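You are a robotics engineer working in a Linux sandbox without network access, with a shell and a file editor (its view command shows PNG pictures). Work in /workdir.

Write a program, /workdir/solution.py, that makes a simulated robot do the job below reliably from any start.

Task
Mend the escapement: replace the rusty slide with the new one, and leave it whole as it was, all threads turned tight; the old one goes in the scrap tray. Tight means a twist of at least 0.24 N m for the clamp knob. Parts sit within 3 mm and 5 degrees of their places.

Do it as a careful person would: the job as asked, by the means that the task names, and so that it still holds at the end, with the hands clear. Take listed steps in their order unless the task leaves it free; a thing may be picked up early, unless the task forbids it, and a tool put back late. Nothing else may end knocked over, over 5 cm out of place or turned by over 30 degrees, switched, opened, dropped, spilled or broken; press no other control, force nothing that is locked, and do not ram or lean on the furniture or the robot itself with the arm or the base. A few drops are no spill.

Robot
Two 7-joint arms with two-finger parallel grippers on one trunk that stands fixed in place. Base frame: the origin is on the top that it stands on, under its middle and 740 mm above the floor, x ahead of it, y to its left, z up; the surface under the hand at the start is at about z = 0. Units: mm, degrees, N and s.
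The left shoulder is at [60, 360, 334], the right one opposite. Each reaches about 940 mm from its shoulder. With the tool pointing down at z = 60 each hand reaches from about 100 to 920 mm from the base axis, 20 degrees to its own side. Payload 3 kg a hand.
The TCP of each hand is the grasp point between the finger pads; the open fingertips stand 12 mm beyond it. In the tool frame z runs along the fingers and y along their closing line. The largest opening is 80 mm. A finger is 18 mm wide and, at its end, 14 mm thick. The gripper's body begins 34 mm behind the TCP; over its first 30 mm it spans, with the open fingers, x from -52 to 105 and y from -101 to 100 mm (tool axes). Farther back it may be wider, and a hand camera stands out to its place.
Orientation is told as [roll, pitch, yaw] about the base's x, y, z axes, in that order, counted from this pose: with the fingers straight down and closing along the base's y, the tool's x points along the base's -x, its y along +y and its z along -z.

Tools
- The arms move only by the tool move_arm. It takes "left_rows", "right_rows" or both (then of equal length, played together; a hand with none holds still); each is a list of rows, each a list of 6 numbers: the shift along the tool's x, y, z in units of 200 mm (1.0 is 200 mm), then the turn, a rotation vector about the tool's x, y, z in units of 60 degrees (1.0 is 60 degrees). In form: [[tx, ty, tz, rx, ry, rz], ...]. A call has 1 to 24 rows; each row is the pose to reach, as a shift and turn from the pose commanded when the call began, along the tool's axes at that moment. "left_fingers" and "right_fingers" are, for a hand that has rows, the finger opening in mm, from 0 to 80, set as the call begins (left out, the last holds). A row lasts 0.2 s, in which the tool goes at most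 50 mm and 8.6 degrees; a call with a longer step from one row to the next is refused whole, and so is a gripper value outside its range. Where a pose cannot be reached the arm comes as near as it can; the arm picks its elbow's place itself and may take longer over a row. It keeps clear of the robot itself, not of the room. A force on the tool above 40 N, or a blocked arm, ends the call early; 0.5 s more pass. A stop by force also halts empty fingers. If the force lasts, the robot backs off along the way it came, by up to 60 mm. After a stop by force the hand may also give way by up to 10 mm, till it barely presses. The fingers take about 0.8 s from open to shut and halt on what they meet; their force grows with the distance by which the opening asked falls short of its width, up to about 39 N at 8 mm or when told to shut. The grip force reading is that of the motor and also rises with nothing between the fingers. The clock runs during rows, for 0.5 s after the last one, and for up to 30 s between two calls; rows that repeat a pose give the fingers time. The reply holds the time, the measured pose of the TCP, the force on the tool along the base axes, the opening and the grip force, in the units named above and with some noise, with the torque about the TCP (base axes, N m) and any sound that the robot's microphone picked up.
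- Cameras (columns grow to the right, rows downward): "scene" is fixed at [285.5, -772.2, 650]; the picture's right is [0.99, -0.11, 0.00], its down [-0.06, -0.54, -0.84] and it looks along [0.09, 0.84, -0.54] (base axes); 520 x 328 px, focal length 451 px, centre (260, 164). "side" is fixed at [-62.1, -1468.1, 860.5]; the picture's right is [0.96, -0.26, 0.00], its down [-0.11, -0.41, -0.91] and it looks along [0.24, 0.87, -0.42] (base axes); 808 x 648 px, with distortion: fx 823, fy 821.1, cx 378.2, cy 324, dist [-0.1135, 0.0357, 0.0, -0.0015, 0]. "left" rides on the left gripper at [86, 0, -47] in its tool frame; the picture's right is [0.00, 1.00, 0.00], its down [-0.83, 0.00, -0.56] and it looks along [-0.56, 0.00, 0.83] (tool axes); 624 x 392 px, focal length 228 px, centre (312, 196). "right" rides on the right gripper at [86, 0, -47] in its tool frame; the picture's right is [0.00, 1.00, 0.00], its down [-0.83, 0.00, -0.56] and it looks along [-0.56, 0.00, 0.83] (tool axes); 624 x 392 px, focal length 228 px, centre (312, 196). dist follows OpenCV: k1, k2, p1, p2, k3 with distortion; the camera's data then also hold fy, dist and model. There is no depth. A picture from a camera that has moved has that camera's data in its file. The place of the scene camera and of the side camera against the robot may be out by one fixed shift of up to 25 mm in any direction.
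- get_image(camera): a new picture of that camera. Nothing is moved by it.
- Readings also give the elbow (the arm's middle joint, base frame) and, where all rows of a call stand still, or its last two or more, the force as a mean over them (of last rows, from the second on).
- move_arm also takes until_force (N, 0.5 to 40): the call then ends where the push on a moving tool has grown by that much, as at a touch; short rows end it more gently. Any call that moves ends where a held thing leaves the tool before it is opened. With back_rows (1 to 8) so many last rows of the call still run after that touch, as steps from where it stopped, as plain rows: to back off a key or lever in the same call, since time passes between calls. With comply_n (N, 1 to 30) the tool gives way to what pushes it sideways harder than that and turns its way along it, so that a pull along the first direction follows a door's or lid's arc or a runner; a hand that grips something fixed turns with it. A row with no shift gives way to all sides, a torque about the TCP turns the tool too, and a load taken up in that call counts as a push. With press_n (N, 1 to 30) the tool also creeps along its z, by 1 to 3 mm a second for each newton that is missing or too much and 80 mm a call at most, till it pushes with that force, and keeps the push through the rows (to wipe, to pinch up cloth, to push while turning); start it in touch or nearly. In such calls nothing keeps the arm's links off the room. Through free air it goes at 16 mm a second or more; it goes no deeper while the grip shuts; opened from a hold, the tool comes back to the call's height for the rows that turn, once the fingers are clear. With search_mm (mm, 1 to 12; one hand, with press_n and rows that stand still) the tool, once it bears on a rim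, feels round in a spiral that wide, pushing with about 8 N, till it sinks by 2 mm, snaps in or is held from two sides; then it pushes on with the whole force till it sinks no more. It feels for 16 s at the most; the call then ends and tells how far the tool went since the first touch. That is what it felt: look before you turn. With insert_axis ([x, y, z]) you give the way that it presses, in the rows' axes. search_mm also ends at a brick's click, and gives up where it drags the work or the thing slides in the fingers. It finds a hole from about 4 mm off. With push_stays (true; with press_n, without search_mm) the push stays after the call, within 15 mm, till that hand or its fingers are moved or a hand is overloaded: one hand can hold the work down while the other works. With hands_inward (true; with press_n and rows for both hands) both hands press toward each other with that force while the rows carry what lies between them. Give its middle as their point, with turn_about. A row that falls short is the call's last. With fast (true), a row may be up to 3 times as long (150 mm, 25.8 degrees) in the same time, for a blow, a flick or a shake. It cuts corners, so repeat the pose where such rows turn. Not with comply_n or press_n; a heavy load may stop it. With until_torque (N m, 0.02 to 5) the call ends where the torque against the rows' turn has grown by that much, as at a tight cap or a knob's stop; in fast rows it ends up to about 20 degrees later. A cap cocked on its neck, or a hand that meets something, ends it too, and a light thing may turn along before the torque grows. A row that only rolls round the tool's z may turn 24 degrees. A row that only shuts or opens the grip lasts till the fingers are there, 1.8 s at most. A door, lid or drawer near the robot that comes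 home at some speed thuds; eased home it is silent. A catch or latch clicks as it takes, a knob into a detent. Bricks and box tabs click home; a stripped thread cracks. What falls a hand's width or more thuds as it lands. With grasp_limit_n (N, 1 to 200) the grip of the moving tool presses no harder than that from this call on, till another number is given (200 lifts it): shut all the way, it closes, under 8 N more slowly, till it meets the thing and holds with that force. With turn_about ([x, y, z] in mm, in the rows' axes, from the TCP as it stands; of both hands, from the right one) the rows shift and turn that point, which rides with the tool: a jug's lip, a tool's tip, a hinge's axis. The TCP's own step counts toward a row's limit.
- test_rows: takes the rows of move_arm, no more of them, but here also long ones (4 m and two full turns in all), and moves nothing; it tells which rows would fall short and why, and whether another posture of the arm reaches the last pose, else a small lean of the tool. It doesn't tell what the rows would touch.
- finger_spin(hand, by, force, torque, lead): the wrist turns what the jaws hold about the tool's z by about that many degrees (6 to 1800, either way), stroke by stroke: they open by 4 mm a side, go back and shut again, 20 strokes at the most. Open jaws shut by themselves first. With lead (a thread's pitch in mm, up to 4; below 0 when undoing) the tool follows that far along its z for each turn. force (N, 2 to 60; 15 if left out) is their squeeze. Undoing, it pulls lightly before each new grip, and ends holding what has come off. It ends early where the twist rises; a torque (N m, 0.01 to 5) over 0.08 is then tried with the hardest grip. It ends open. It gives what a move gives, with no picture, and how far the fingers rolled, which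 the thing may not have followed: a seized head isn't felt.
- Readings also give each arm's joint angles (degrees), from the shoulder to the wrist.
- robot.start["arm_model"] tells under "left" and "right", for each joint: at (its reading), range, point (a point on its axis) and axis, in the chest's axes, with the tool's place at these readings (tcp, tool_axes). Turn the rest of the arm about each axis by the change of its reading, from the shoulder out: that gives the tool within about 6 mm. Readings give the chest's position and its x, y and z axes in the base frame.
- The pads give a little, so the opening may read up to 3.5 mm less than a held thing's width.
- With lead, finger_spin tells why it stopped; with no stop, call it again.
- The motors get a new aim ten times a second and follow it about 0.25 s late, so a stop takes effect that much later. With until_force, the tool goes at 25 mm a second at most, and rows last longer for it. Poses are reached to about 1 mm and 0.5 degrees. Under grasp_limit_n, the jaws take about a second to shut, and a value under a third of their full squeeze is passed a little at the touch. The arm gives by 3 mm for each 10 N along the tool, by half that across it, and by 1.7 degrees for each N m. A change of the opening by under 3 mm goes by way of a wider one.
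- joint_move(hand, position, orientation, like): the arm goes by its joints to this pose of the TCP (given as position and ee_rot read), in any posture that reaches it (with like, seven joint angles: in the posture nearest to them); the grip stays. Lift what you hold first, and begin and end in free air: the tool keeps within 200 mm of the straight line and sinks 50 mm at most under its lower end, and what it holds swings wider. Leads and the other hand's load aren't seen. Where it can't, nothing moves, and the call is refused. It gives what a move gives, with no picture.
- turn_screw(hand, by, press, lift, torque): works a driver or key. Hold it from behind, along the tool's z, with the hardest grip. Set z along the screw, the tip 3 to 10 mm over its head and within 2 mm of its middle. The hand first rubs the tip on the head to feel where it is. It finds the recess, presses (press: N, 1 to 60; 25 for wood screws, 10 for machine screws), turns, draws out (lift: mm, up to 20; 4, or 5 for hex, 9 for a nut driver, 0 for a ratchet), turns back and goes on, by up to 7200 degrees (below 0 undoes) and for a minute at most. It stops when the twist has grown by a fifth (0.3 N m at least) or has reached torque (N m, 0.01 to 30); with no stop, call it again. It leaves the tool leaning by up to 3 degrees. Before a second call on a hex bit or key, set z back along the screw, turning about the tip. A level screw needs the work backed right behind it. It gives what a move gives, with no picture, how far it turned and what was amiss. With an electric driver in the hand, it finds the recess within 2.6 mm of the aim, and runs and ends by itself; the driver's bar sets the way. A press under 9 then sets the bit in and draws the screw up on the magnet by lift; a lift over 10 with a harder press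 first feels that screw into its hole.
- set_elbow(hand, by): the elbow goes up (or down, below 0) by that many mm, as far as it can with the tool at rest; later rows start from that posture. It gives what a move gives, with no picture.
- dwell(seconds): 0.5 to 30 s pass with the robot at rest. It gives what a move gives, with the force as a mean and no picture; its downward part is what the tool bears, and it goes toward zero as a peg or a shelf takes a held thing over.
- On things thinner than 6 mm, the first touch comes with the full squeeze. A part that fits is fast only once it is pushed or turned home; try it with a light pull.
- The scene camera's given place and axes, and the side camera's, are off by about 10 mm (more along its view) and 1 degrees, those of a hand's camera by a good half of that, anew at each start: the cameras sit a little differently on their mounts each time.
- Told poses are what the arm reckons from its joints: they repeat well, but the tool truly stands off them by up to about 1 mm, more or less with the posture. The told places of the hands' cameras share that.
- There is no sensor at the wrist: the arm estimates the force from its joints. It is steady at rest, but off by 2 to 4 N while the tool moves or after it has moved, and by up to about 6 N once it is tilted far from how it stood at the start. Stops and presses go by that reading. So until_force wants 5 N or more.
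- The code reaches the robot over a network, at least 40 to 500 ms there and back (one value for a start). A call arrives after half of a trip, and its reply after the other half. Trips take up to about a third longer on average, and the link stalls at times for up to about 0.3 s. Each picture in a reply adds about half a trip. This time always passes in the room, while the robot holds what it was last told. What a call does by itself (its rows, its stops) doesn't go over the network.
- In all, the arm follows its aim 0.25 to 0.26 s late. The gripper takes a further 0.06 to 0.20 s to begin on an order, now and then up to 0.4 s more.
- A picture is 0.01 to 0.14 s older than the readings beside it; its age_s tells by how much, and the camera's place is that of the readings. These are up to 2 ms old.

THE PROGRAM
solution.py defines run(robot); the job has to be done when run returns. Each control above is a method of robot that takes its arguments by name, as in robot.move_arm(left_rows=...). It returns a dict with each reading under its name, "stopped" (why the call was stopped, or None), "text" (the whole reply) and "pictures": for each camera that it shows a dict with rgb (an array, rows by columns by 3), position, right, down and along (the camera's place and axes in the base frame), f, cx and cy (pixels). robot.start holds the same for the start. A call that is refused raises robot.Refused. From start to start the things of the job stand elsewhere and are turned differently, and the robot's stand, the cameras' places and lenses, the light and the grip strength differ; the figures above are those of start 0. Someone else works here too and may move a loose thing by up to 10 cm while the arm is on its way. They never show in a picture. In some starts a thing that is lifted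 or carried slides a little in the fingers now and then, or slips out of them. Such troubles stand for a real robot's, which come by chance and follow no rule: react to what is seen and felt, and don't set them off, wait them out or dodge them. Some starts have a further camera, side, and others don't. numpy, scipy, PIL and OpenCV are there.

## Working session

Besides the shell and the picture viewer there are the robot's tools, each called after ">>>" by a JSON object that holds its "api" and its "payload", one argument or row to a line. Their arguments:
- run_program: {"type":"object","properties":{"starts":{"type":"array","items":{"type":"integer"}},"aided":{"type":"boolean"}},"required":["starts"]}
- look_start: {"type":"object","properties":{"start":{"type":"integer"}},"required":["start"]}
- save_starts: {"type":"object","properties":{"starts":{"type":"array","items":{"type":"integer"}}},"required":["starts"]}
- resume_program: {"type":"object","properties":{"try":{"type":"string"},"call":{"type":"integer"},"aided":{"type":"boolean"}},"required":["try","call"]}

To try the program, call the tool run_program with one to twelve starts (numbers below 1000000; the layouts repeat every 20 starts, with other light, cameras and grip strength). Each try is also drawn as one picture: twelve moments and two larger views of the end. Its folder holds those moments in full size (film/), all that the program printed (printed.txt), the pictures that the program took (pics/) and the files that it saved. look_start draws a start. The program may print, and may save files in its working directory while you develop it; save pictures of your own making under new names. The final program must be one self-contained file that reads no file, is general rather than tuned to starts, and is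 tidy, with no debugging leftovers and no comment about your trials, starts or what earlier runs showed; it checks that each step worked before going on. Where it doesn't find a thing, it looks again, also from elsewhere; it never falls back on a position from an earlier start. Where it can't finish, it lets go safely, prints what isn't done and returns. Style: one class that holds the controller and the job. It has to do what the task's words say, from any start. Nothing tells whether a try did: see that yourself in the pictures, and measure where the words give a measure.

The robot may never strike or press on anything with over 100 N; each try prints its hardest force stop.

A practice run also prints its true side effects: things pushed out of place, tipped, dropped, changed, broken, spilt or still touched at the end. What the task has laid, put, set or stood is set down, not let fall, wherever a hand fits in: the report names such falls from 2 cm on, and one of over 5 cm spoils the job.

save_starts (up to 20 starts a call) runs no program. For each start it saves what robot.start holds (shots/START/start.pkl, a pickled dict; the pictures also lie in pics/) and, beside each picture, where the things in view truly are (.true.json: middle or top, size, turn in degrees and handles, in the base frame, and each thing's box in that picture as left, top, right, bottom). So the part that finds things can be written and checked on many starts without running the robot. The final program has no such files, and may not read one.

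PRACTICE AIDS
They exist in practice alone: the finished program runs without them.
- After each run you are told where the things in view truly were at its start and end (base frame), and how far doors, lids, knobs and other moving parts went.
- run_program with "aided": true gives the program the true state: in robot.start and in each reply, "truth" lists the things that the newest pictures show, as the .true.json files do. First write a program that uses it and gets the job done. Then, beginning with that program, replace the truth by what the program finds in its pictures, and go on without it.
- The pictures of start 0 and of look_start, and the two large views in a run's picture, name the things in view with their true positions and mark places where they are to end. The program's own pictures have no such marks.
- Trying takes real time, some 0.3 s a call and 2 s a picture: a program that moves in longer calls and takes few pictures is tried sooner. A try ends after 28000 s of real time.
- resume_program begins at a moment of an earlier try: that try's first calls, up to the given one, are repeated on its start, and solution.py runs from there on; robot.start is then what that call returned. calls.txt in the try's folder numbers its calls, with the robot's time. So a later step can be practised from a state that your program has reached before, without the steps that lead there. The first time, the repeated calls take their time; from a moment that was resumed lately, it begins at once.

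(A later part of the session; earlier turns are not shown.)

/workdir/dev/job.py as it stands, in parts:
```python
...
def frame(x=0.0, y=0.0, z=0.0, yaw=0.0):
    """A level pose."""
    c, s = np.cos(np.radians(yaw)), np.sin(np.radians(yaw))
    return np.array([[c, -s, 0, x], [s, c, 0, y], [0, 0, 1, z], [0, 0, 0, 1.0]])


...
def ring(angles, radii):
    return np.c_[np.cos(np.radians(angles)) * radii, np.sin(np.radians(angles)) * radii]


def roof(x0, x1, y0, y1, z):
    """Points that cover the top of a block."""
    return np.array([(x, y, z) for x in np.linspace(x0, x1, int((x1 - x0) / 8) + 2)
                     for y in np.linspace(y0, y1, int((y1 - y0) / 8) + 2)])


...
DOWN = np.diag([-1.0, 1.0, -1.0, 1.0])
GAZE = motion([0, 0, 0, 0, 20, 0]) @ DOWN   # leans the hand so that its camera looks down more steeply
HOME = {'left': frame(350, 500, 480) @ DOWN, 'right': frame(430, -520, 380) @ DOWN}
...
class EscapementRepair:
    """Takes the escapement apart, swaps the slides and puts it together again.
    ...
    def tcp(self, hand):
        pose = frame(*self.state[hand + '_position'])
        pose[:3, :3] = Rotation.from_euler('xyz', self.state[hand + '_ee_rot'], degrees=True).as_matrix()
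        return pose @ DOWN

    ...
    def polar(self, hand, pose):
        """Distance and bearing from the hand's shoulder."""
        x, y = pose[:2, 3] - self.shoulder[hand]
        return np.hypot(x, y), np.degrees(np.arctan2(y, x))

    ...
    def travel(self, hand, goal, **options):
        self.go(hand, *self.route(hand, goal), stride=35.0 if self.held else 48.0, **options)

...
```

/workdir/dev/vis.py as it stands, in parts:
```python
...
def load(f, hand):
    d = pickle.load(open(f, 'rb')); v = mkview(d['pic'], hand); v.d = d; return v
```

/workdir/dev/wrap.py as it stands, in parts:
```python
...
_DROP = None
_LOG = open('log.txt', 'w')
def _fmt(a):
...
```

>>> {"api": "run_program", "payload": {
  "starts": [0,5,7,8,15,10],
  "aided": true
}}

```text
start 0: the program ran to its end; ended at 551 s after 336 calls; force stops 0; side effects: none; picture: runs/018_start0/film.png
truly, at the start (base frame, mm): new slide middle [241.0, -173.0, 10.0], turned 3.0 degrees; cover plate middle [240.0, -20.0, 68.0], turned -90.0 degrees; clamp knob middle [240.0, -20.0, 87.0], turned -90.0 degrees; scrap tray top [210.0, 260.0, 4.0], turned -90.0 degrees; leaflet middle [447.0, 195.0, 133.0], turned -74.0 degrees; scrap tray middle [210.0, 260.0, 15.0], turned -90.0 degrees
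truly, at the end (base frame, mm): new slide middle [240.0, -20.0, 52.0], turned -90.0 degrees; cover plate middle [241.0, -20.0, 68.0], turned -90.0 degrees; clamp knob middle [240.0, -20.0, 87.0], turned 68.0 degrees; rusty slide middle [209.0, 260.0, 14.0], turned -29.0 degrees; scrap tray top [210.0, 260.0, 4.0], turned -90.0 degrees; leaflet middle [447.0, 195.0, 133.0], turned -74.0 degrees; scrap tray middle [210.0, 260.0, 15.0], turned -90.0 degrees
247 the rusty slide is not between the fingers
solution.py:500: UserWarning: Gimbal lock detected. Setting third angle to zero since it is not possible to uniquely determine all angles.
  pose, support = self.fit(part, views, guess @ part.turned(turn), freedom, 15, grain)
The escapement is mended.
t 550.7 calls 336

start 5: the program ran to its end; ended at 537 s after 327 calls; force stops 1, the hardest at 40 N; side effects: none; picture: runs/018_start5/film.png
truly, at the start (base frame, mm): new slide middle [299.0, -251.0, 10.0], turned -170.0 degrees; cover plate middle [340.0, -120.0, 68.0], turned -90.0 degrees; clamp knob middle [340.0, -120.0, 87.0], turned -90.0 degrees; rusty slide middle [340.0, -120.0, 52.0], turned -90.0 degrees; scrap tray top [310.0, 160.0, 4.0], turned -90.0 degrees; leaflet middle [575.0, 288.0, 133.0], turned -84.0 degrees; scrap tray middle [310.0, 160.0, 15.0], turned -90.0 degrees
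truly, at the end (base frame, mm): new slide middle [340.0, -120.0, 52.0], turned -90.0 degrees; cover plate middle [339.0, -120.0, 68.0], turned -90.0 degrees; clamp knob middle [340.0, -120.0, 87.0], turned 4.0 degrees; rusty slide middle [310.0, 159.0, 14.0], turned -150.0 degrees; scrap tray top [310.0, 160.0, 4.0], turned -90.0 degrees; scrap tray middle [310.0, 160.0, 15.0], turned -90.0 degrees
The escapement is mended.
t 537.0 calls 327

start 7: the program ran to its end; ended at 293 s after 167 calls; force stops 2, the hardest at 40 N; side effects: none; picture: runs/018_start7/film.png
truly, at the start (base frame, mm): new slide middle [266.0, -273.0, 10.0], turned -148.0 degrees; cover plate middle [290.0, -120.0, 68.0], turned -90.0 degrees; clamp knob middle [290.0, -120.0, 87.0], turned -90.0 degrees; rusty slide middle [290.0, -120.0, 52.0], turned -90.0 degrees; scrap tray top [260.0, 160.0, 4.0], turned -90.0 degrees; leaflet middle [561.0, 135.0, 133.0], turned -102.0 degrees; scrap tray middle [260.0, 160.0, 15.0], turned -90.0 degrees
truly, at the end (base frame, mm): new slide middle [266.0, -273.0, 10.0], turned -148.0 degrees; cover plate middle [390.0, -390.0, 5.0], turned -90.0 degrees; clamp knob middle [418.0, -270.0, 15.0], turned 118.0 degrees; rusty slide middle [290.0, -120.0, 52.0], turned -90.0 degrees; scrap tray top [260.0, 160.0, 4.0], turned -90.0 degrees; leaflet middle [561.0, 135.0, 133.0], turned -102.0 degrees
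259 the rusty slide is not between the fingers
solution.py:500: UserWarning: Gimbal lock detected. Setting third angle to zero since it is not possible to uniquely determine all angles.
  pose, support = self.fit(part, views, guess @ part.turned(turn), freedom, 15, grain)
283 no hand can get at the rusty slide
283 no hand can get at the rusty slide
283 no hand can get at the rusty slide
283 no hand can get at the rusty slide
283 no hand can get at the rusty slide
283 no hand can get at the rusty slide
283 no hand can get at the rusty slide
283 no hand can get at the rusty slide
283 no hand can get at the rusty slide
283 no hand can get at the rusty slide
283 no hand can get at the rusty slide
283 no hand can get at the rusty slide
283 no hand can get at the rusty slide
283 no hand can get at the rusty slide
283 no hand can get at the rusty slide
283 no hand can get at the rusty slide
283 no hand can get at the rusty slide
283 no hand can get at the rusty slide
283 no hand can get at the rusty slide
283 no hand can get at the rusty slide
283 no hand can get at the rusty slide
283 no hand can get at the rusty slide
283 no hand can get at the rusty slide
283 no hand can get at the rusty slide
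283 no hand can get at the rusty slide
283 no hand can get at the rusty slide
283 no hand can get at the rusty slide
283 no hand can get at the rusty slide
283 no hand can get at the rusty slide
283 no hand can get at the rusty slide
283 no hand can get at the rusty slide
283 no hand can get at the rusty slide
283 no hand can get at the rusty slide
283 no hand can get at the rusty slide
283 no hand can get at the rusty slide
283 no hand can get at the rusty slide
283 no hand can get at the rusty slide
283 no hand can get at the rusty slide
283 no hand can get at the rusty slide
283 no hand can get at the rusty slide
283 no hand can get at the rusty slide
Not done: scrap the rusty slide, fit the new slide, fit the cover plate, fit the clamp knob, tighten the clamp knob.
t 293.2 calls 167

start 8: the program ran to its end; ended at 465 s after 309 calls; force stops 1, the hardest at 40 N; side effects: none; picture: runs/018_start8/film.png
truly, at the start (base frame, mm): new slide middle [433.0, -275.0, 10.0], turned 39.0 degrees; cover plate middle [340.0, -120.0, 68.0], turned -90.0 degrees; clamp knob middle [340.0, -120.0, 87.0], turned -90.0 degrees; scrap tray top [310.0, 160.0, 4.0], turned -90.0 degrees; leaflet middle [591.0, 163.0, 133.0], turned -94.0 degrees; scrap tray middle [310.0, 160.0, 15.0], turned -90.0 degrees
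truly, at the end (base frame, mm): new slide middle [340.0, -120.0, 52.0], turned -90.0 degrees; cover plate middle [340.0, -120.0, 68.0], turned -90.0 degrees; clamp knob middle [340.0, -120.0, 87.0], turned 4.0 degrees; rusty slide middle [309.0, 160.0, 14.0], turned -29.0 degrees; scrap tray top [310.0, 160.0, 4.0], turned -90.0 degrees; scrap tray middle [310.0, 160.0, 15.0], turned -90.0 degrees; leaflet middle [591.0, 163.0, 133.0], turned -94.0 degrees
The escapement is mended.
t 464.8 calls 309

start 15: the program ran to its end; ended at 336 s after 256 calls; force stops 0; side effects: none; picture: runs/018_start15/film.png
truly, at the start (base frame, mm): new slide middle [180.0, -165.0, 10.0], turned 155.0 degrees; cover plate middle [290.0, -70.0, 68.0], turned -90.0 degrees; clamp knob middle [290.0, -70.0, 87.0], turned -90.0 degrees; scrap tray top [260.0, 210.0, 4.0], turned -90.0 degrees; leaflet middle [573.0, 124.0, 133.0], turned -84.0 degrees; scrap tray middle [260.0, 210.0, 15.0], turned -90.0 degrees
truly, at the end (base frame, mm): new slide middle [299.0, -240.0, 10.0], turned 135.0 degrees; cover plate middle [390.0, -330.0, 5.0], turned -89.0 degrees; clamp knob middle [418.0, -211.0, 15.0], turned 121.0 degrees; scrap tray top [260.0, 210.0, 4.0], turned -90.0 degrees
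 hand did not arrive (out of reach)
299 the left hand did not arrive (out of reach)
300 the left hand did not arrive (out of reach)
301 the left hand did not arrive (out of reach)
301 the left hand did not arrive (out of reach)
302 the left hand did not arrive (out of reach)
303 the left hand did not arrive (out of reach)
304 the left hand did not arrive (out of reach)
304 the left hand did not arrive (out of reach)
305 the left hand did not arrive (out of reach)
306 the left hand did not arrive (out of reach)
307 the left hand did not arrive (out of reach)
308 the left hand did not arrive (out of reach)
308 the left hand did not arrive (out of reach)
309 the left hand did not arrive (out of reach)
310 the left hand did not arrive (out of reach)
310 the left hand did not arrive (out of reach)
311 the left hand did not arrive (out of reach)
312 the left hand did not arrive (out of reach)
313 the left hand did not arrive (out of reach)
314 the left hand did not arrive (out of reach)
314 the left hand did not arrive (out of reach)
315 the left hand did not arrive (out of reach)
316 the left hand did not arrive (out of reach)
317 the left hand did not arrive (out of reach)
318 the left hand did not arrive (out of reach)
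318 the left hand did not arrive (out of reach)
319 the left hand did not arrive (out of reach)
320 the left hand did not arrive (out of reach)
321 the left hand did not arrive (out of reach)
321 the left hand did not arrive (out of reach)
322 the left hand did not arrive (out of reach)
323 the left hand did not arrive (out of reach)
324 the left hand did not arrive (out of reach)
324 the left hand did not arrive (out of reach)
325 the left hand did not arrive (out of reach)
326 the left hand did not arrive (out of reach)
327 the left hand did not arrive (out of reach)
328 the left hand did not arrive (out of reach)
328 the left hand did not arrive (out of reach)
329 the left hand did not arrive (out of reach)
330 the left hand did not arrive (out of reach)
331 the left hand did not arrive (out of reach)
331 the left hand did not arrive (out of reach)
332 the left hand did not arrive (out of reach)
333 the left hand did not arrive (out of reach)
334 the left hand did not arrive (out of reach)
334 the left hand did not arrive (out of reach)
335 the left hand did not arrive (out of reach)
336 the left hand did not arrive (out of reach)
Not done: fit the new slide, fit the cover plate, fit the clamp knob, tighten the clamp knob.
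t 335.9 calls 256

start 10: the program ran to its end; ended at 312 s after 200 calls; force stops 0; side effects: none; picture: runs/018_start10/film.png
truly, at the start (base frame, mm): new slide middle [196.0, -137.0, 10.0], turned 143.0 degrees; cover plate middle [240.0, 30.0, 68.0], turned -90.0 degrees; clamp knob middle [240.0, 30.0, 87.0], turned -90.0 degrees; rusty slide middle [240.0, 30.0, 52.0], turned -90.0 degrees; scrap tray top [210.0, 310.0, 4.0], turned -90.0 degrees; leaflet middle [484.0, 296.0, 133.0], turned -95.0 degrees; scrap tray middle [210.0, 310.0, 15.0], turned -90.0 degrees
truly, at the end (base frame, mm): new slide middle [196.0, -137.0, 10.0], turned 143.0 degrees; cover plate middle [508.0, -28.0, 5.0], turned -90.0 degrees; clamp knob middle [390.0, -118.0, 15.0], turned 29.0 degrees; rusty slide middle [190.0, 224.0, 10.0], turned -5.0 degrees; scrap tray top [211.0, 334.0, 4.0], turned -85.0 degrees; scrap tray middle [211.0, 334.0, 15.0], turned -85.0 degrees; leaflet middle [484.0, 296.0, 133.0], turned -95.0 degrees
181 the left hand did not arrive (stopped in row 10 (left hand): the held thing left the tool; the commanded pose is now the measured one)
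solution.py:500: UserWarning: Gimbal lock detected. Setting third angle to zero since it is not possible to uniquely determine all angles.
  pose, support = self.fit(part, views, guess @ part.turned(turn), freedom, 15, grain)
279 the right hand did not arrive (stopped in row 18 (right hand): the held thing left the tool; the commanded pose is now the measured one)
303 no hand can get at the rusty slide
305 no hand can get at the rusty slide
305 no hand can get at the rusty slide
305 no hand can get at the rusty slide
305 no hand can get at the rusty slide
305 no hand can get at the rusty slide
305 no hand can get at the rusty slide
305 no hand can get at the rusty slide
305 no hand can get at the rusty slide
305 no hand can get at the rusty slide
305 no hand can get at the rusty slide
305 no hand can get at the rusty slide
305 no hand can get at the rusty slide
305 no hand can get at the rusty slide
305 no hand can get at the rusty slide
305 no hand can get at the rusty slide
305 no hand can get at the rusty slide
305 no hand can get at the rusty slide
305 no hand can get at the rusty slide
305 no hand can get at the rusty slide
305 no hand can get at the rusty slide
305 no hand can get at the rusty slide
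305 no hand can get at the rusty slide
305 no hand can get at the rusty slide
305 no hand can get at the rusty slide
305 no hand can get at the rusty slide
305 no hand can get at the rusty slide
305 no hand can get at the rusty slide
305 no hand can get at the rusty slide
305 no hand can get at the rusty slide
305 no hand can get at the rusty slide
305 no hand can get at the rusty slide
305 no hand can get at the rusty slide
305 no hand can get at the rusty slide
305 no hand can get at the rusty slide
305 no hand can get at the rusty slide
305 no hand can get at the rusty slide
305 no hand can get at the rusty slide
305 no hand can get at the rusty slide
Not done: scrap the rusty slide, fit the new slide, fit the cover plate, fit the clamp knob, tighten the clamp knob.
t 311.6 calls 200
```

```bash
cd /workdir && sed -i 's/^_LOG = open/import warnings; warnings.simplefilter("ignore")\n_LOG = open/' dev/wrap.py && echo "== 7" && W=210 dev/L 018 7 245 284 | grep -v "test .* every" | head -60; grep -n "passed its limit" runs/018_start[58]/log.txt | cut -c1-200
```

```text
== 7
 245 #141 R 2 [389.7,-390.2,28.7] [-0.1,1,90.0] F [0.9,0.8,0.6] Tz 0.07 op 41.8 30.9 j [-1,15,-4,165,-2,0,-93] 
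 247 #142 R 10 {'until_force': 7} [390,-390.4,13.1] [0.1,1.4,90.0] F [0.4,-0.4,-0.6] Tz 0.1 op 41.8 31.1 j [0,19,-5,164,-2,-3,-92] STOP r 7 (right hand): the force on the tool passed its limit at 40 N (the read
 247 > write_off 
 249 #143 R 1 {gl: 200,f: 56.0} [390.1,-390.4,12.7] [0.1,1.5,90.0] F [0.6,-0.1,2.0] Tz -0.12 op 55.9 0.4 j [0,19,-5,164,-2,-3,-92] 
 250 #144 R 5 [389.7,-390.4,91.1] [0.1,1.5,90.0] F [-0.5,0.4,1.2] Tz 0.05 op 55.9 0.1 j [4,-2,-11,168,-8,14,-89] 
 250 > look_again right cover plate 
 250 > scrap_old_slide 
 250 > lift_off rusty slide 
 250 > travel right <290.6 -121.1 110.0|0.0 0.0 90.1 v> {'fingers': 38}
 254 #146 R 13 {f: 38.0} [290.6,-121.3,110.0] [-0.2,0,89.9] F [0.2,0.1,1.4] Tz -0.05 op 38.0 0.1 j [30,-6,18,168,6,18,-48] 
 255 #147 R 3 [290.8,-120.9,87.8] [-0.2,0,90.0] F [-0.5,1.4,1.8] Tz 0.01 op 38.0 0.0 j [28,-1,18,168,0,13,-44] 
 258 #148 R 8 {'until_force': 10} [290.3,-121,61.3] [-0.2,0,90.0] F [0.7,-0.3,1.1] Tz 0.23 op 38.0 0.1 j [30,6,13,167,-13,7,-35] 
 259 #149 R 1 {gl: 200,f: 0.0} [292.5,-120.8,61.5] [0.1,-0.4,90.0] F [0.2,0.1,1.3] Tz 0.05 op 32.7 0.1 j [28,6,15,167,-10,7,-37] STOP r 1 (right hand): the force on the tool passed its limit at 40 N (the readin
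 259 !! raised in lift_off RuntimeError('the rusty slide is not between the fingers')
 259 > recover 
 259 > write_off 
 260 #150 R 1 {gl: 200,f: 38.0} [292.6,-120.9,61.4] [0.1,-0.4,90.0] F [-0.1,0.1,2.1] Tz -0.04 op 37.6 0.1 j [28,7,14,167,-10,7,-37] 
 262 #151 R 6 [292.6,-121.2,149.6] [0.1,-0.4,90.0] F [-0.4,0.2,1.8] Tz 0.06 op 37.6 0.0 j [29,-16,20,168,13,27,-53] 
 262 > locate rusty slide 
 262 > overview right 320 -70 
 262 > travel right <320.0 -160.0 380.0|0.0 20.0 0.0 v> {'fingers': 80}
 267 #152 R 21 {f: 80.0} [320.6,-159.3,379.7] [-0.1,20,-0.4] F [-0.8,-0.4,1.3] Tz 0.01 op 80.2 0.0 j [7,-32,20,139,18,91,20] 
 267 > travel right <320.0 -70.0 380.0|0.0 20.0 0.0 v> {'fingers': 80}
 270 #154 R 8 {f: 80.0} [320.1,-69.9,379.9] [0,20,-0.3] F [-0.5,-0.6,1.6] Tz 0.01 op 80.2 0.0 j [10,-23,28,131,22,88,30] 
 270 > travel right <320.0 20.0 380.0|0.0 20.0 0.0 v> {'fingers': 80}
 273 #156 R 8 {f: 80.0} [320.5,19.9,379.9] [0,20,0.1] F [-1.3,-0.1,1.2] Tz 0.09 op 80.2 0.0 j [12,-11,35,120,21,84,40] 
 273 < overview [view155,view153,view157]
 273 > spot rusty slide [view155,view153,view157] [50,50,50,50,50..] 
 273 < spot <302.3 -119.6 60.5|87.3 21.2 -88.6>
 273 > close_views right [292.3,-120,60.9] 
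 273 > best_in_reach 12 
 273 < best_in_reach {merit=-37.51 hand=right goal=<422.3 -120.0 195.9|0.0 20.0 0.0 v>}
 273 > travel right <422.3 -120.0 195.9|0.0 20.0 0.0 v> {'fingers': 80}
 277 #159 R 13 {f: 80.0} [422,-120.1,196.0] [-0.1,20.1,0.1] F [-1,-0.1,1.1] Tz 0.04 op 80.2 0.1 j [5,2,25,136,10,60,23] 
 277 > best_in_reach 9 
 277 < best_in_reach {merit=-37.51 hand=right goal=<324.8 -63.8 195.9|0.0 20.0 0.0 v>}
 277 > travel right <324.8 -63.8 195.9|0.0 20.0 0.0 v> {'fingers': 80}
 280 #162 R 8 {f: 80.0} [325,-63.9,196.0] [0,20,0.1] F [-2.3,-0.6,1.2] Tz 0.1 op 80.2 0.1 j [12,-6,32,145,20,57,29] 
 280 > best_in_reach 6 
 280 < best_in_reach {merit=-40.21 hand=right goal=<324.8 -176.3 195.9|0.0 20.0 0.0 v>}
 280 > travel right <324.8 -176.3 195.9|0.0 20.0 0.0 v> {'fingers': 80}
 283 #165 R 8 {f: 80.0} [324.1,-176.2,196.0] [0,20,0.1] F [-1.3,0.3,1.2] Tz 0.14 op 80.2 0.0 j [7,-18,24,156,19,60,16] 
 283 < close_views [view160,view163,view166]
 283 > spot rusty slide [view160,view163,view166] [50,50,50,50,50..] {'grain': 0.7}
 283 < spot <294.6 -120.8 44.1|10.8 0.1 -89.8>
 283 < LOCATED rusty slide <294.6 -120.8 44.1|10.8 0.1 -89.8> TRUE [[290,-120,52.0],-90,0]
 283 > scrap_old_slide 
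 283 > pick_up rusty slide 
 283 > choose_grip rusty slide 
 283 > best_in_reach 0 
 283 !! raised in choose_grip RuntimeError('no hand can get at the rusty slide')
 283 > recover 
 283 > scrap_old_slide 
 283 > pick_up rusty slide 
 283 > choose_grip rusty slide 
 283 > best_in_reach 0 
 283 !! raised in choose_grip RuntimeError('no hand can get at the rusty slide')
 283 > recover 
 283 > scrap_old_slide 
 283 > pick_up rusty slide 
runs/018_start5/log.txt:356:  254   #149 R 8 {'until_force': 10} [340.3, -120.6, 61.5] [0.0, 0.2, 89.9] F [-0.3, 0.0, -0.3] Tz 0.12 op 37.9 0.0 j [14, 10, 22, 160, -21, 11, -34] STOP stopped in row 8 
runs/018_start8/log.txt:409:  271   #173 R 16 {'until_force': 8.0} [340.0, -117.8, 61.7] [-0.1, -0.4, 90.0] F [-0.2, -0.7, -1.5] Tz -0.04 op 23.8 36.1 j [-10, 15, 41, 158, -42, 14, -19] STOP stopped i
```

```bash
cd /workdir && echo "== 15" && W=230 dev/L 018 15 255 283 | head -40; echo "== 10"; W=230 dev/L 018 10 270 305 | grep -v "every row" | head -40
```

```text
== 15
 255 #163 L 2 [181.9,-164.5,46.1] [0.1,-0.1,-4.7] F [-0.8,1,-1.3] Tz 0.35 op 48.1 0.0 j [-56,-40,137,125,50,35,39] 
 258 #164 L 8 {'until_force': 10} [181.7,-164.4,19.3] [0.1,-0.1,-4.7] F [0.6,1.7,-1.7] Tz 0.13 op 48.1 0.0 j [-60,-42,141,123,52,32,37] 
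 259 #165 L 1 {gl: 200,f: 0.0} [181.5,-164.6,19.6] [0,-0.1,-4.7] F [0.3,0,-0.4] Tz 0.17 op 23.8 37.6 j [-60,-42,141,123,52,32,37] 
 259 > draw_clear 
 261 #166 L 6 {'until_force': 20} [181.4,-164.6,43.9] [0.1,-0.1,-4.8] F [-0.8,-0.2,-4.0] Tz 0.13 op 23.8 37.6 j [-57,-40,138,125,49,34,39] 
 261 > set_aside 
 261 > carry_over 82 
 261 > best_in_reach 82 
 261 #167 test left every row is in reach
 261 < best_in_reach {merit=-156.20 hand=left goal=<300.0 -240.0 19.5|0.0 0.0 -44.7 v>}
 261 > travel left <300.0 -240.0 64.5|0.0 0.0 -44.7 v> 
 265 #168 L 13 [300.2,-240.4,64.8] [0,0.1,-44.7] F [-2.1,0.2,-2.0] Tz 0.15 op 23.8 37.8 j [-86,-43,152,103,30,41,5] 
 265 < carry_over <300.0 -240.0 0.0|0.0 0.0 -44.7>
 265 > put_down <300.0 -240.0 0.0|0.0 0.0 -44.7> 
 265 < hold True <-0.5 -0.1 -18.6|0.0 0.2 -179.5>
 266 #170 L 2 [300.8,-239.9,40.3] [0,0.1,-44.6] F [0.3,-0.7,-5.6] Tz 0.13 op 23.8 38.2 j [-84,-47,150,102,34,40,3] 
 268 #171 L 10 {'until_force': 7} [300.3,-241.4,19.4] [0,0.1,-44.7] F [1.5,-0.6,-3.9] Tz 0.29 op 23.8 38.3 j [-80,-52,146,100,42,42,-2] STOP r 10 (left hand): force
 268 > write_off 
 270 #172 L 1 {gl: 200,f: 38.0} [300.5,-240.3,19.6] [0,0.1,-44.7] F [0.6,-0.6,-2.9] Tz 0.35 op 37.8 0.1 j [-80,-52,146,100,42,42,-2] 
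 272 #173 L 6 [300.3,-240.3,88.6] [0,0.2,-44.7] F [-0.9,-0.4,-3.0] Tz 0.07 op 37.8 0.1 j [-90,-39,157,104,22,42,10] 
 272 !! raised in put_down RuntimeError('the left hand did not arrive (out of reach)')
 272 > recover 
 273 #174 L 5 [300.7,-240.3,103.9] [0,0.1,-44.7] F [-0.7,-0.9,-2.4] Tz 0.1 op 37.8 0.0 j [-96,-36,163,105,15,42,14] 
 273 !! raised in recover RuntimeError('the left hand did not arrive (out of reach)')
 273 > recover 
 274 #175 L 4 [300.6,-240.4,103.7] [0,0.1,-44.7] F [-1,-0.4,-2.1] Tz 0.12 op 37.8 0.0 j [-96,-36,163,105,15,42,14] 
 274 !! raised in recover RuntimeError('the left hand did not arrive (out of reach)')
 274 > recover 
 274 #176 L 4 [300.6,-240.4,103.7] [0,0.1,-44.7] F [-0.1,-0.5,-2.0] Tz 0.15 op 37.8 0.1 j [-96,-36,163,105,15,42,14] 
 274 !! raised in recover RuntimeError('the left hand did not arrive (out of reach)')
 274 > recover 
 275 #177 L 4 [300.6,-240.4,103.7] [0,0.1,-44.7] F [-0.1,-0.5,-1.9] Tz 0.14 op 37.8 0.0 j [-96,-36,163,105,15,42,14] 
 275 !! raised in recover RuntimeError('the left hand did not arrive (out of reach)')
 275 > recover 
 276 #178 L 4 [300.6,-240.4,103.7] [0,0.1,-44.7] F [-0.1,-0.9,-1.8] Tz 0.15 op 37.8 0.1 j [-96,-36,163,105,15,42,14] 
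 276 !! raised in recover RuntimeError('the left hand did not arrive (out of reach)')
 276 > recover 
 277 #179 L 4 [300.6,-240.4,103.7] [0,0.1,-44.7] F [-0.1,-0.8,-2.0] Tz 0.14 op 37.8 0.1 j [-96,-36,163,105,15,42,14] 
 277 !! raised in recover RuntimeError('the left hand did not arrive (out of reach)')
 277 > recover 
== 10
 270 #173 R 8 {'until_force': 10} [239.7,29.5,61.5] [-0.1,0.2,89.8] F [-1.6,-1,1.0] Tz -0.04 op 37.8 0.1 j [22,20,36,148,-37,20,2] 
 271 #174 R 1 {gl: 200,f: 0.0} [239.7,29.7,61.4] [0.2,-0.1,89.8] F [-0.5,-1.3,2.4] Tz -0.04 op 23.9 38.6 j [22,20,37,148,-37,20,2] 
 271 > draw_clear 
 274 #175 R 13 {'until_force': 20} [239.6,29.1,126.7] [0.2,-0.1,89.8] F [-1.1,-1.3,-1.7] Tz 0.04 op 23.9 37.9 j [8,6,56,151,-11,26,-17] 
 274 > carry_over 
 274 > best_in_reach 
 274 < best_in_reach {merit=38.41 hand=right goal=<212.4 310.8 23.5|0.0 0.0 149.9 v>}
 274 > travel right <212.4 310.8 68.5|0.0 0.0 149.9 v> 
 279 #177 R 21 [215.9,276.9,72.2] [0.4,-0.2,142.9] F [-0.7,0.5,3.8] Tz 0.0 op 0.0 29.8 j [34,55,50,99,-51,53,-38] STOP r 18 (right hand): the held thing left the tool; 
 279 !! raised in travel RuntimeError('the right hand did not arrive (r 18 (right hand): the held thing left the tool; 
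 279 > recover 
 279 > write_off 
 281 #178 R 1 {gl: 200,f: 38.0} [216.1,276.7,72.2] [0.3,-0.2,142.8] F [0.8,-0.5,3.8] Tz 0.01 op 38.1 0.2 j [34,55,50,99,-51,52,-38] 
 282 #179 R 5 [216.3,276.3,150.3] [0.3,-0.1,142.8] F [-3.5,-1.7,-0.3] Tz 0.06 op 38.1 0.1 j [30,48,55,100,-45,58,-40] 
 282 > locate rusty slide 
 282 > overview right 260 -70 
 282 > travel right <260.0 -160.0 380.0|0.0 20.0 0.0 v> {'fingers': 80}
 288 #180 R 24 {f: 80.0} [257.1,-140.4,380.2] [0.3,19.1,6.3] F [-2.4,-1.6,1.9] Tz -0.09 op 79.7 0.0 j [-7,-49,36,143,30,100,8] 
 289 #181 R 4 {f: 80.0} [258.9,-160.1,380.0] [0.2,20,0.0] F [-0.4,0.3,1.3] Tz -0.09 op 79.7 0.0 j [-10,-50,35,144,30,101,10] 
 289 > travel right <260.0 -70.0 380.0|0.0 20.0 0.0 v> {'fingers': 80}
 291 #183 R 8 {f: 80.0} [259.5,-70.3,379.7] [0,20,0.0] F [-1.4,-0.7,-0.6] Tz 0.03 op 79.7 0.1 j [-10,-43,45,136,36,98,20] 
 291 > travel right <260.0 20.0 380.0|0.0 20.0 0.0 v> {'fingers': 80}
 294 #185 R 8 {f: 80.0} [259.6,20,379.8] [0,20,0.0] F [-1.9,-1,3.5] Tz -0.04 op 79.7 0.1 j [-15,-34,58,125,39,94,30] 
 294 < overview [view184,view182,view186]
 294 > spot rusty slide [view184,view182,view186] [50,50,50,50,50..] 
 294 < spot <191.5 216.8 8.7|-87.5 2.4 -3.2>
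 294 > close_views right [192.1,226.7,9.1] 
 294 > best_in_reach 10 
 294 < best_in_reach {merit=-37.50 hand=right goal=<322.1 226.7 144.1|0.0 20.0 0.0 v>}
 294 > travel right <322.1 226.7 144.1|0.0 20.0 0.0 v> {'fingers': 80}
 298 #188 R 14 {f: 80.0} [322.4,226.6,143.8] [0,20,0.0] F [-2.3,-1.2,2.3] Tz -0.03 op 79.7 0.0 j [-76,-51,125,93,58,78,31] 
 298 > best_in_reach 6 
 298 #190 test right right hand would fall short: row 4,5 (row 4: the arm would meet the other arm; short by 35.0 mm and 0.0 degrees; another posture of the arm reaches the last pose)
 298 #191 test right right hand would fall short: row 5,6 (row 5: the arm would meet the other arm; short by 22.0 mm and 9.0 degrees; another posture of the arm reaches the last pose)
 298 #192 test right right hand would fall short: row 4,5,6 (row 4: the arm would meet the other arm; short by 29.0 mm and 9.0 degrees; no clear posture reaches the last pose from here; it does with the tool turned by [20,20,-10.0
 298 < best_in_reach {merit=-70.00 hand=right goal=<224.6 283.0 209.1|0.0 20.0 0.0 v>}
 298 > travel right <224.6 283.0 209.1|0.0 20.0 0.0 v> {'fingers': 80}
 301 #194 R 9 {f: 80.0} [225.6,282.3,208.7] [0,20,0.0] F [-0.8,-0.6,3.2] Tz -0.03 op 79.7 0.0 j [-66,-47,122,90,57,82,43] 
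 301 > best_in_reach 6 
 301 < best_in_reach {merit=-37.50 hand=right goal=<224.6 170.4 144.1|0.0 20.0 0.0 v>}
```

```bash
cd /workdir
python3 - <<'E'
import pickle,numpy as np
s=pickle.load(open('/workdir/shots/15/start.pkl','rb'))
for h in ('left','right'):
    m=s['arm_model'][h]; print(h,m['at'],m['range']); print(np.round(m['axis'],2).tolist())
E
cat dev/job.py > solution.py; cat >> solution.py <<'E'
def run(robot):
    J = EscapementRepair(robot); J.leaflet = roof(470, 680, -100, 350, 270)
    def show(h, tag): print('%.0f' % J.state['t'], h[0], tag, [round(x) for x in J.state[h + '_position']], [round(x) for x in J.state[h + '_joint angles']], [round(x) for x in J.state[h + '_elbow']])
    def swing(h, goal):
        az = J.polar(h, goal)[1]; sg = np.sign(J.model[h]['axis'][0][2])
        p = [*(J.shoulder[h] + 480 * ring([az], 1)[0]), 430]
        try:
            r = robot.joint_move(hand=h, position=[float(x) for x in p], orientation=[0, 0, float(az)], like=[float(sg * az), 0, 0, 120, 0, 60, 0]); J.state.update(r); J.aim[h] = J.tcp(h)
            show(h, 'swing ' + str(r['stopped']))
        except robot.Refused as e: print('refused', e)
    def to(h, x, y, z, yaw, o=DOWN, sw=False):
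        g = frame(x, y, z, yaw) @ o
        if sw: swing(h, g)
        try: J.travel(h, g); show(h, 'to')
        except RuntimeError as e: show(h, str(e))
    J.travel('right', HOME['right']); J.travel('left', HOME['left']); show('left', 'home')
    to('left', 182, -165, 105, -5, sw=True); to('left', 182, -165, 40, -5); to('left', 300, -240, 60, -45); to('left', 300, -240, 150, -45); to('left', 290, -70, 130, -90)
    J.travel('left', HOME['left']); show('left', 'home')
    to('left', 290, -70, 130, -90, sw=True); J.travel('left', HOME['left']); show('left', 'home')
    to('right', 260, -160, 380, 0, GAZE); to('right', 260, 20, 380, 0, GAZE); to('right', 322, 226, 144, 0, GAZE, sw=True); to('right', 225, 283, 144, 0, GAZE); to('right', 225, 170, 144, 0, GAZE); to('right', 290, -70, 130, 90)
    to('right', 260, 20, 380, 0, GAZE, sw=True); J.travel('right', HOME['right']); show('right', 'home')
    to('left', 182, -165, 105, -5); to('left', 300, -240, 60, -45); J.travel('left', HOME['left']); show('left', 'home'); to('left', 182, -165, 105, -5, sw=True)
E
```

```text
left [7.4, 1.82, 4.61, 124.65, -0.16, 53.57, 12.25] [[-164.0, 164.0], [-99.0, 99.0], [-164.0, 164.0], [6.0, 174.0], [-164.0, 164.0], [-33.0, 179.0], [-209.0, 119.0]]
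[[0.0, 0.0, -1.0], [0.13, 0.99, 0.0], [-0.03, 0.0, -1.0], [0.21, 0.98, -0.0], [-0.79, 0.17, 0.59], [0.21, 0.98, -0.0], [0.0, 0.0, 1.0]]
right [2.0, -14.68, 13.88, 141.53, 4.37, 52.85, 12.76] [[-164.0, 164.0], [-99.0, 99.0], [-164.0, 164.0], [6.0, 174.0], [-164.0, 164.0], [-33.0, 179.0], [-209.0, 119.0]]
[[0.0, 0.0, 1.0], [-0.03, 1.0, 0.0], [-0.25, -0.01, 0.97], [-0.27, 0.96, -0.06], [0.78, 0.18, -0.6], [-0.22, 0.98, 0.0], [-0.0, -0.0, -1.0]]
```

>>> {"api": "run_program", "payload": {
  "starts": [15],
  "aided": true
}}

```text
start 15: the program ran to its end; ended at 101 s after 31 calls; force stops 0; side effects: none; picture: runs/019_start15/film.png
truly, at the start (base frame, mm): new slide middle [180.0, -165.0, 10.0], turned 155.0 degrees; cover plate middle [290.0, -70.0, 68.0], turned -90.0 degrees; clamp knob middle [290.0, -70.0, 87.0], turned -90.0 degrees; scrap tray top [260.0, 210.0, 4.0], turned -90.0 degrees; leaflet middle [573.0, 124.0, 133.0], turned -84.0 degrees; scrap tray middle [260.0, 210.0, 15.0], turned -90.0 degrees
truly, at the end (base frame, mm): new slide middle [180.0, -165.0, 10.0], turned 155.0 degrees; cover plate middle [290.0, -70.0, 68.0], turned -90.0 degrees; clamp knob middle [290.0, -70.0, 87.0], turned -90.0 degrees; scrap tray top [260.0, 210.0, 4.0], turned -90.0 degrees; scrap tray middle [260.0, 210.0, 15.0], turned -90.0 degrees
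7 l home [350, 500, 480] [-5, -44, -14, 135, -10, 89, -14] [-105, 366, 616]
10 l swing None [168, -108, 430] [74, -15, 3, 120, 1, 74, 0] [56, 359, 661]
15 l to [182, -164, 105] [76, 20, 1, 130, 0, 30, 72] [104, 179, 602]
16 l to [182, -164, 39] [76, 29, 1, 128, 0, 22, 72] [114, 140, 569]
20 l to [300, -240, 60] [62, 39, 6, 104, -7, 37, 27] [176, 123, 526]
22 l to [300, -240, 150] [61, 30, 8, 105, -6, 46, 27] [161, 155, 568]
25 l to [289, -70, 130] [46, 11, 15, 140, -6, 30, -24] [139, 246, 630]
32 l home [350, 500, 480] [7, -47, -21, 135, -16, 90, -8] [-113, 412, 606]
35 l swing None [287, -63, 430] [60, -14, 2, 120, 0, 75, -1] [58, 358, 661]
39 l to [290, -70, 130] [59, 10, 2, 140, -1, 29, -27] [127, 240, 630]
45 l home [349, 500, 480] [18, -51, -28, 134, -21, 93, -2] [-118, 457, 590]
48 r to [260, -160, 380] [9, -43, 21, 145, 22, 95, 21] [-103, -356, 617]
51 r to [260, 20, 380] [9, -21, 40, 127, 28, 85, 40] [-3, -316, 651]
53 r swing None [256, 78, 429] [64, -14, 2, 120, 0, 75, -1] [57, -358, 661]
57 r to [322, 227, 145] [60, 34, 2, 97, 20, 60, 50] [179, -146, 550]
59 r to [225, 284, 145] [67, 36, 5, 94, 19, 58, 60] [151, -123, 540]
62 r to [225, 170, 144] [63, 21, 5, 120, 22, 49, 52] [138, -189, 601]
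66 r to [291, -70, 131] [53, -5, -2, 162, 0, 24, -38] [94, -319, 656]
68 r swing None [283, 65, 430] [58, -15, 4, 120, 1, 74, -1] [54, -358, 661]
71 r to [260, 20, 380] [53, -16, 2, 127, 17, 81, 50] [54, -362, 661]
76 r home [429, -520, 380] [22, -36, -38, 138, -23, 73, -4] [-44, -458, 628]
84 l to [183, -164, 104] [45, 24, 31, 129, -22, 33, 88] [167, 195, 595]
87 l to [301, -240, 59] [40, 45, 30, 103, -32, 41, 43] [241, 152, 509]
94 l home [349, 500, 480] [-5, -44, -14, 135, -10, 89, -15] [-105, 366, 616]
97 l swing None [168, -108, 430] [74, -15, 3, 120, 1, 75, -1] [56, 359, 661]
101 l to [183, -165, 105] [76, 20, 1, 130, -1, 30, 72] [104, 179, 602]
```

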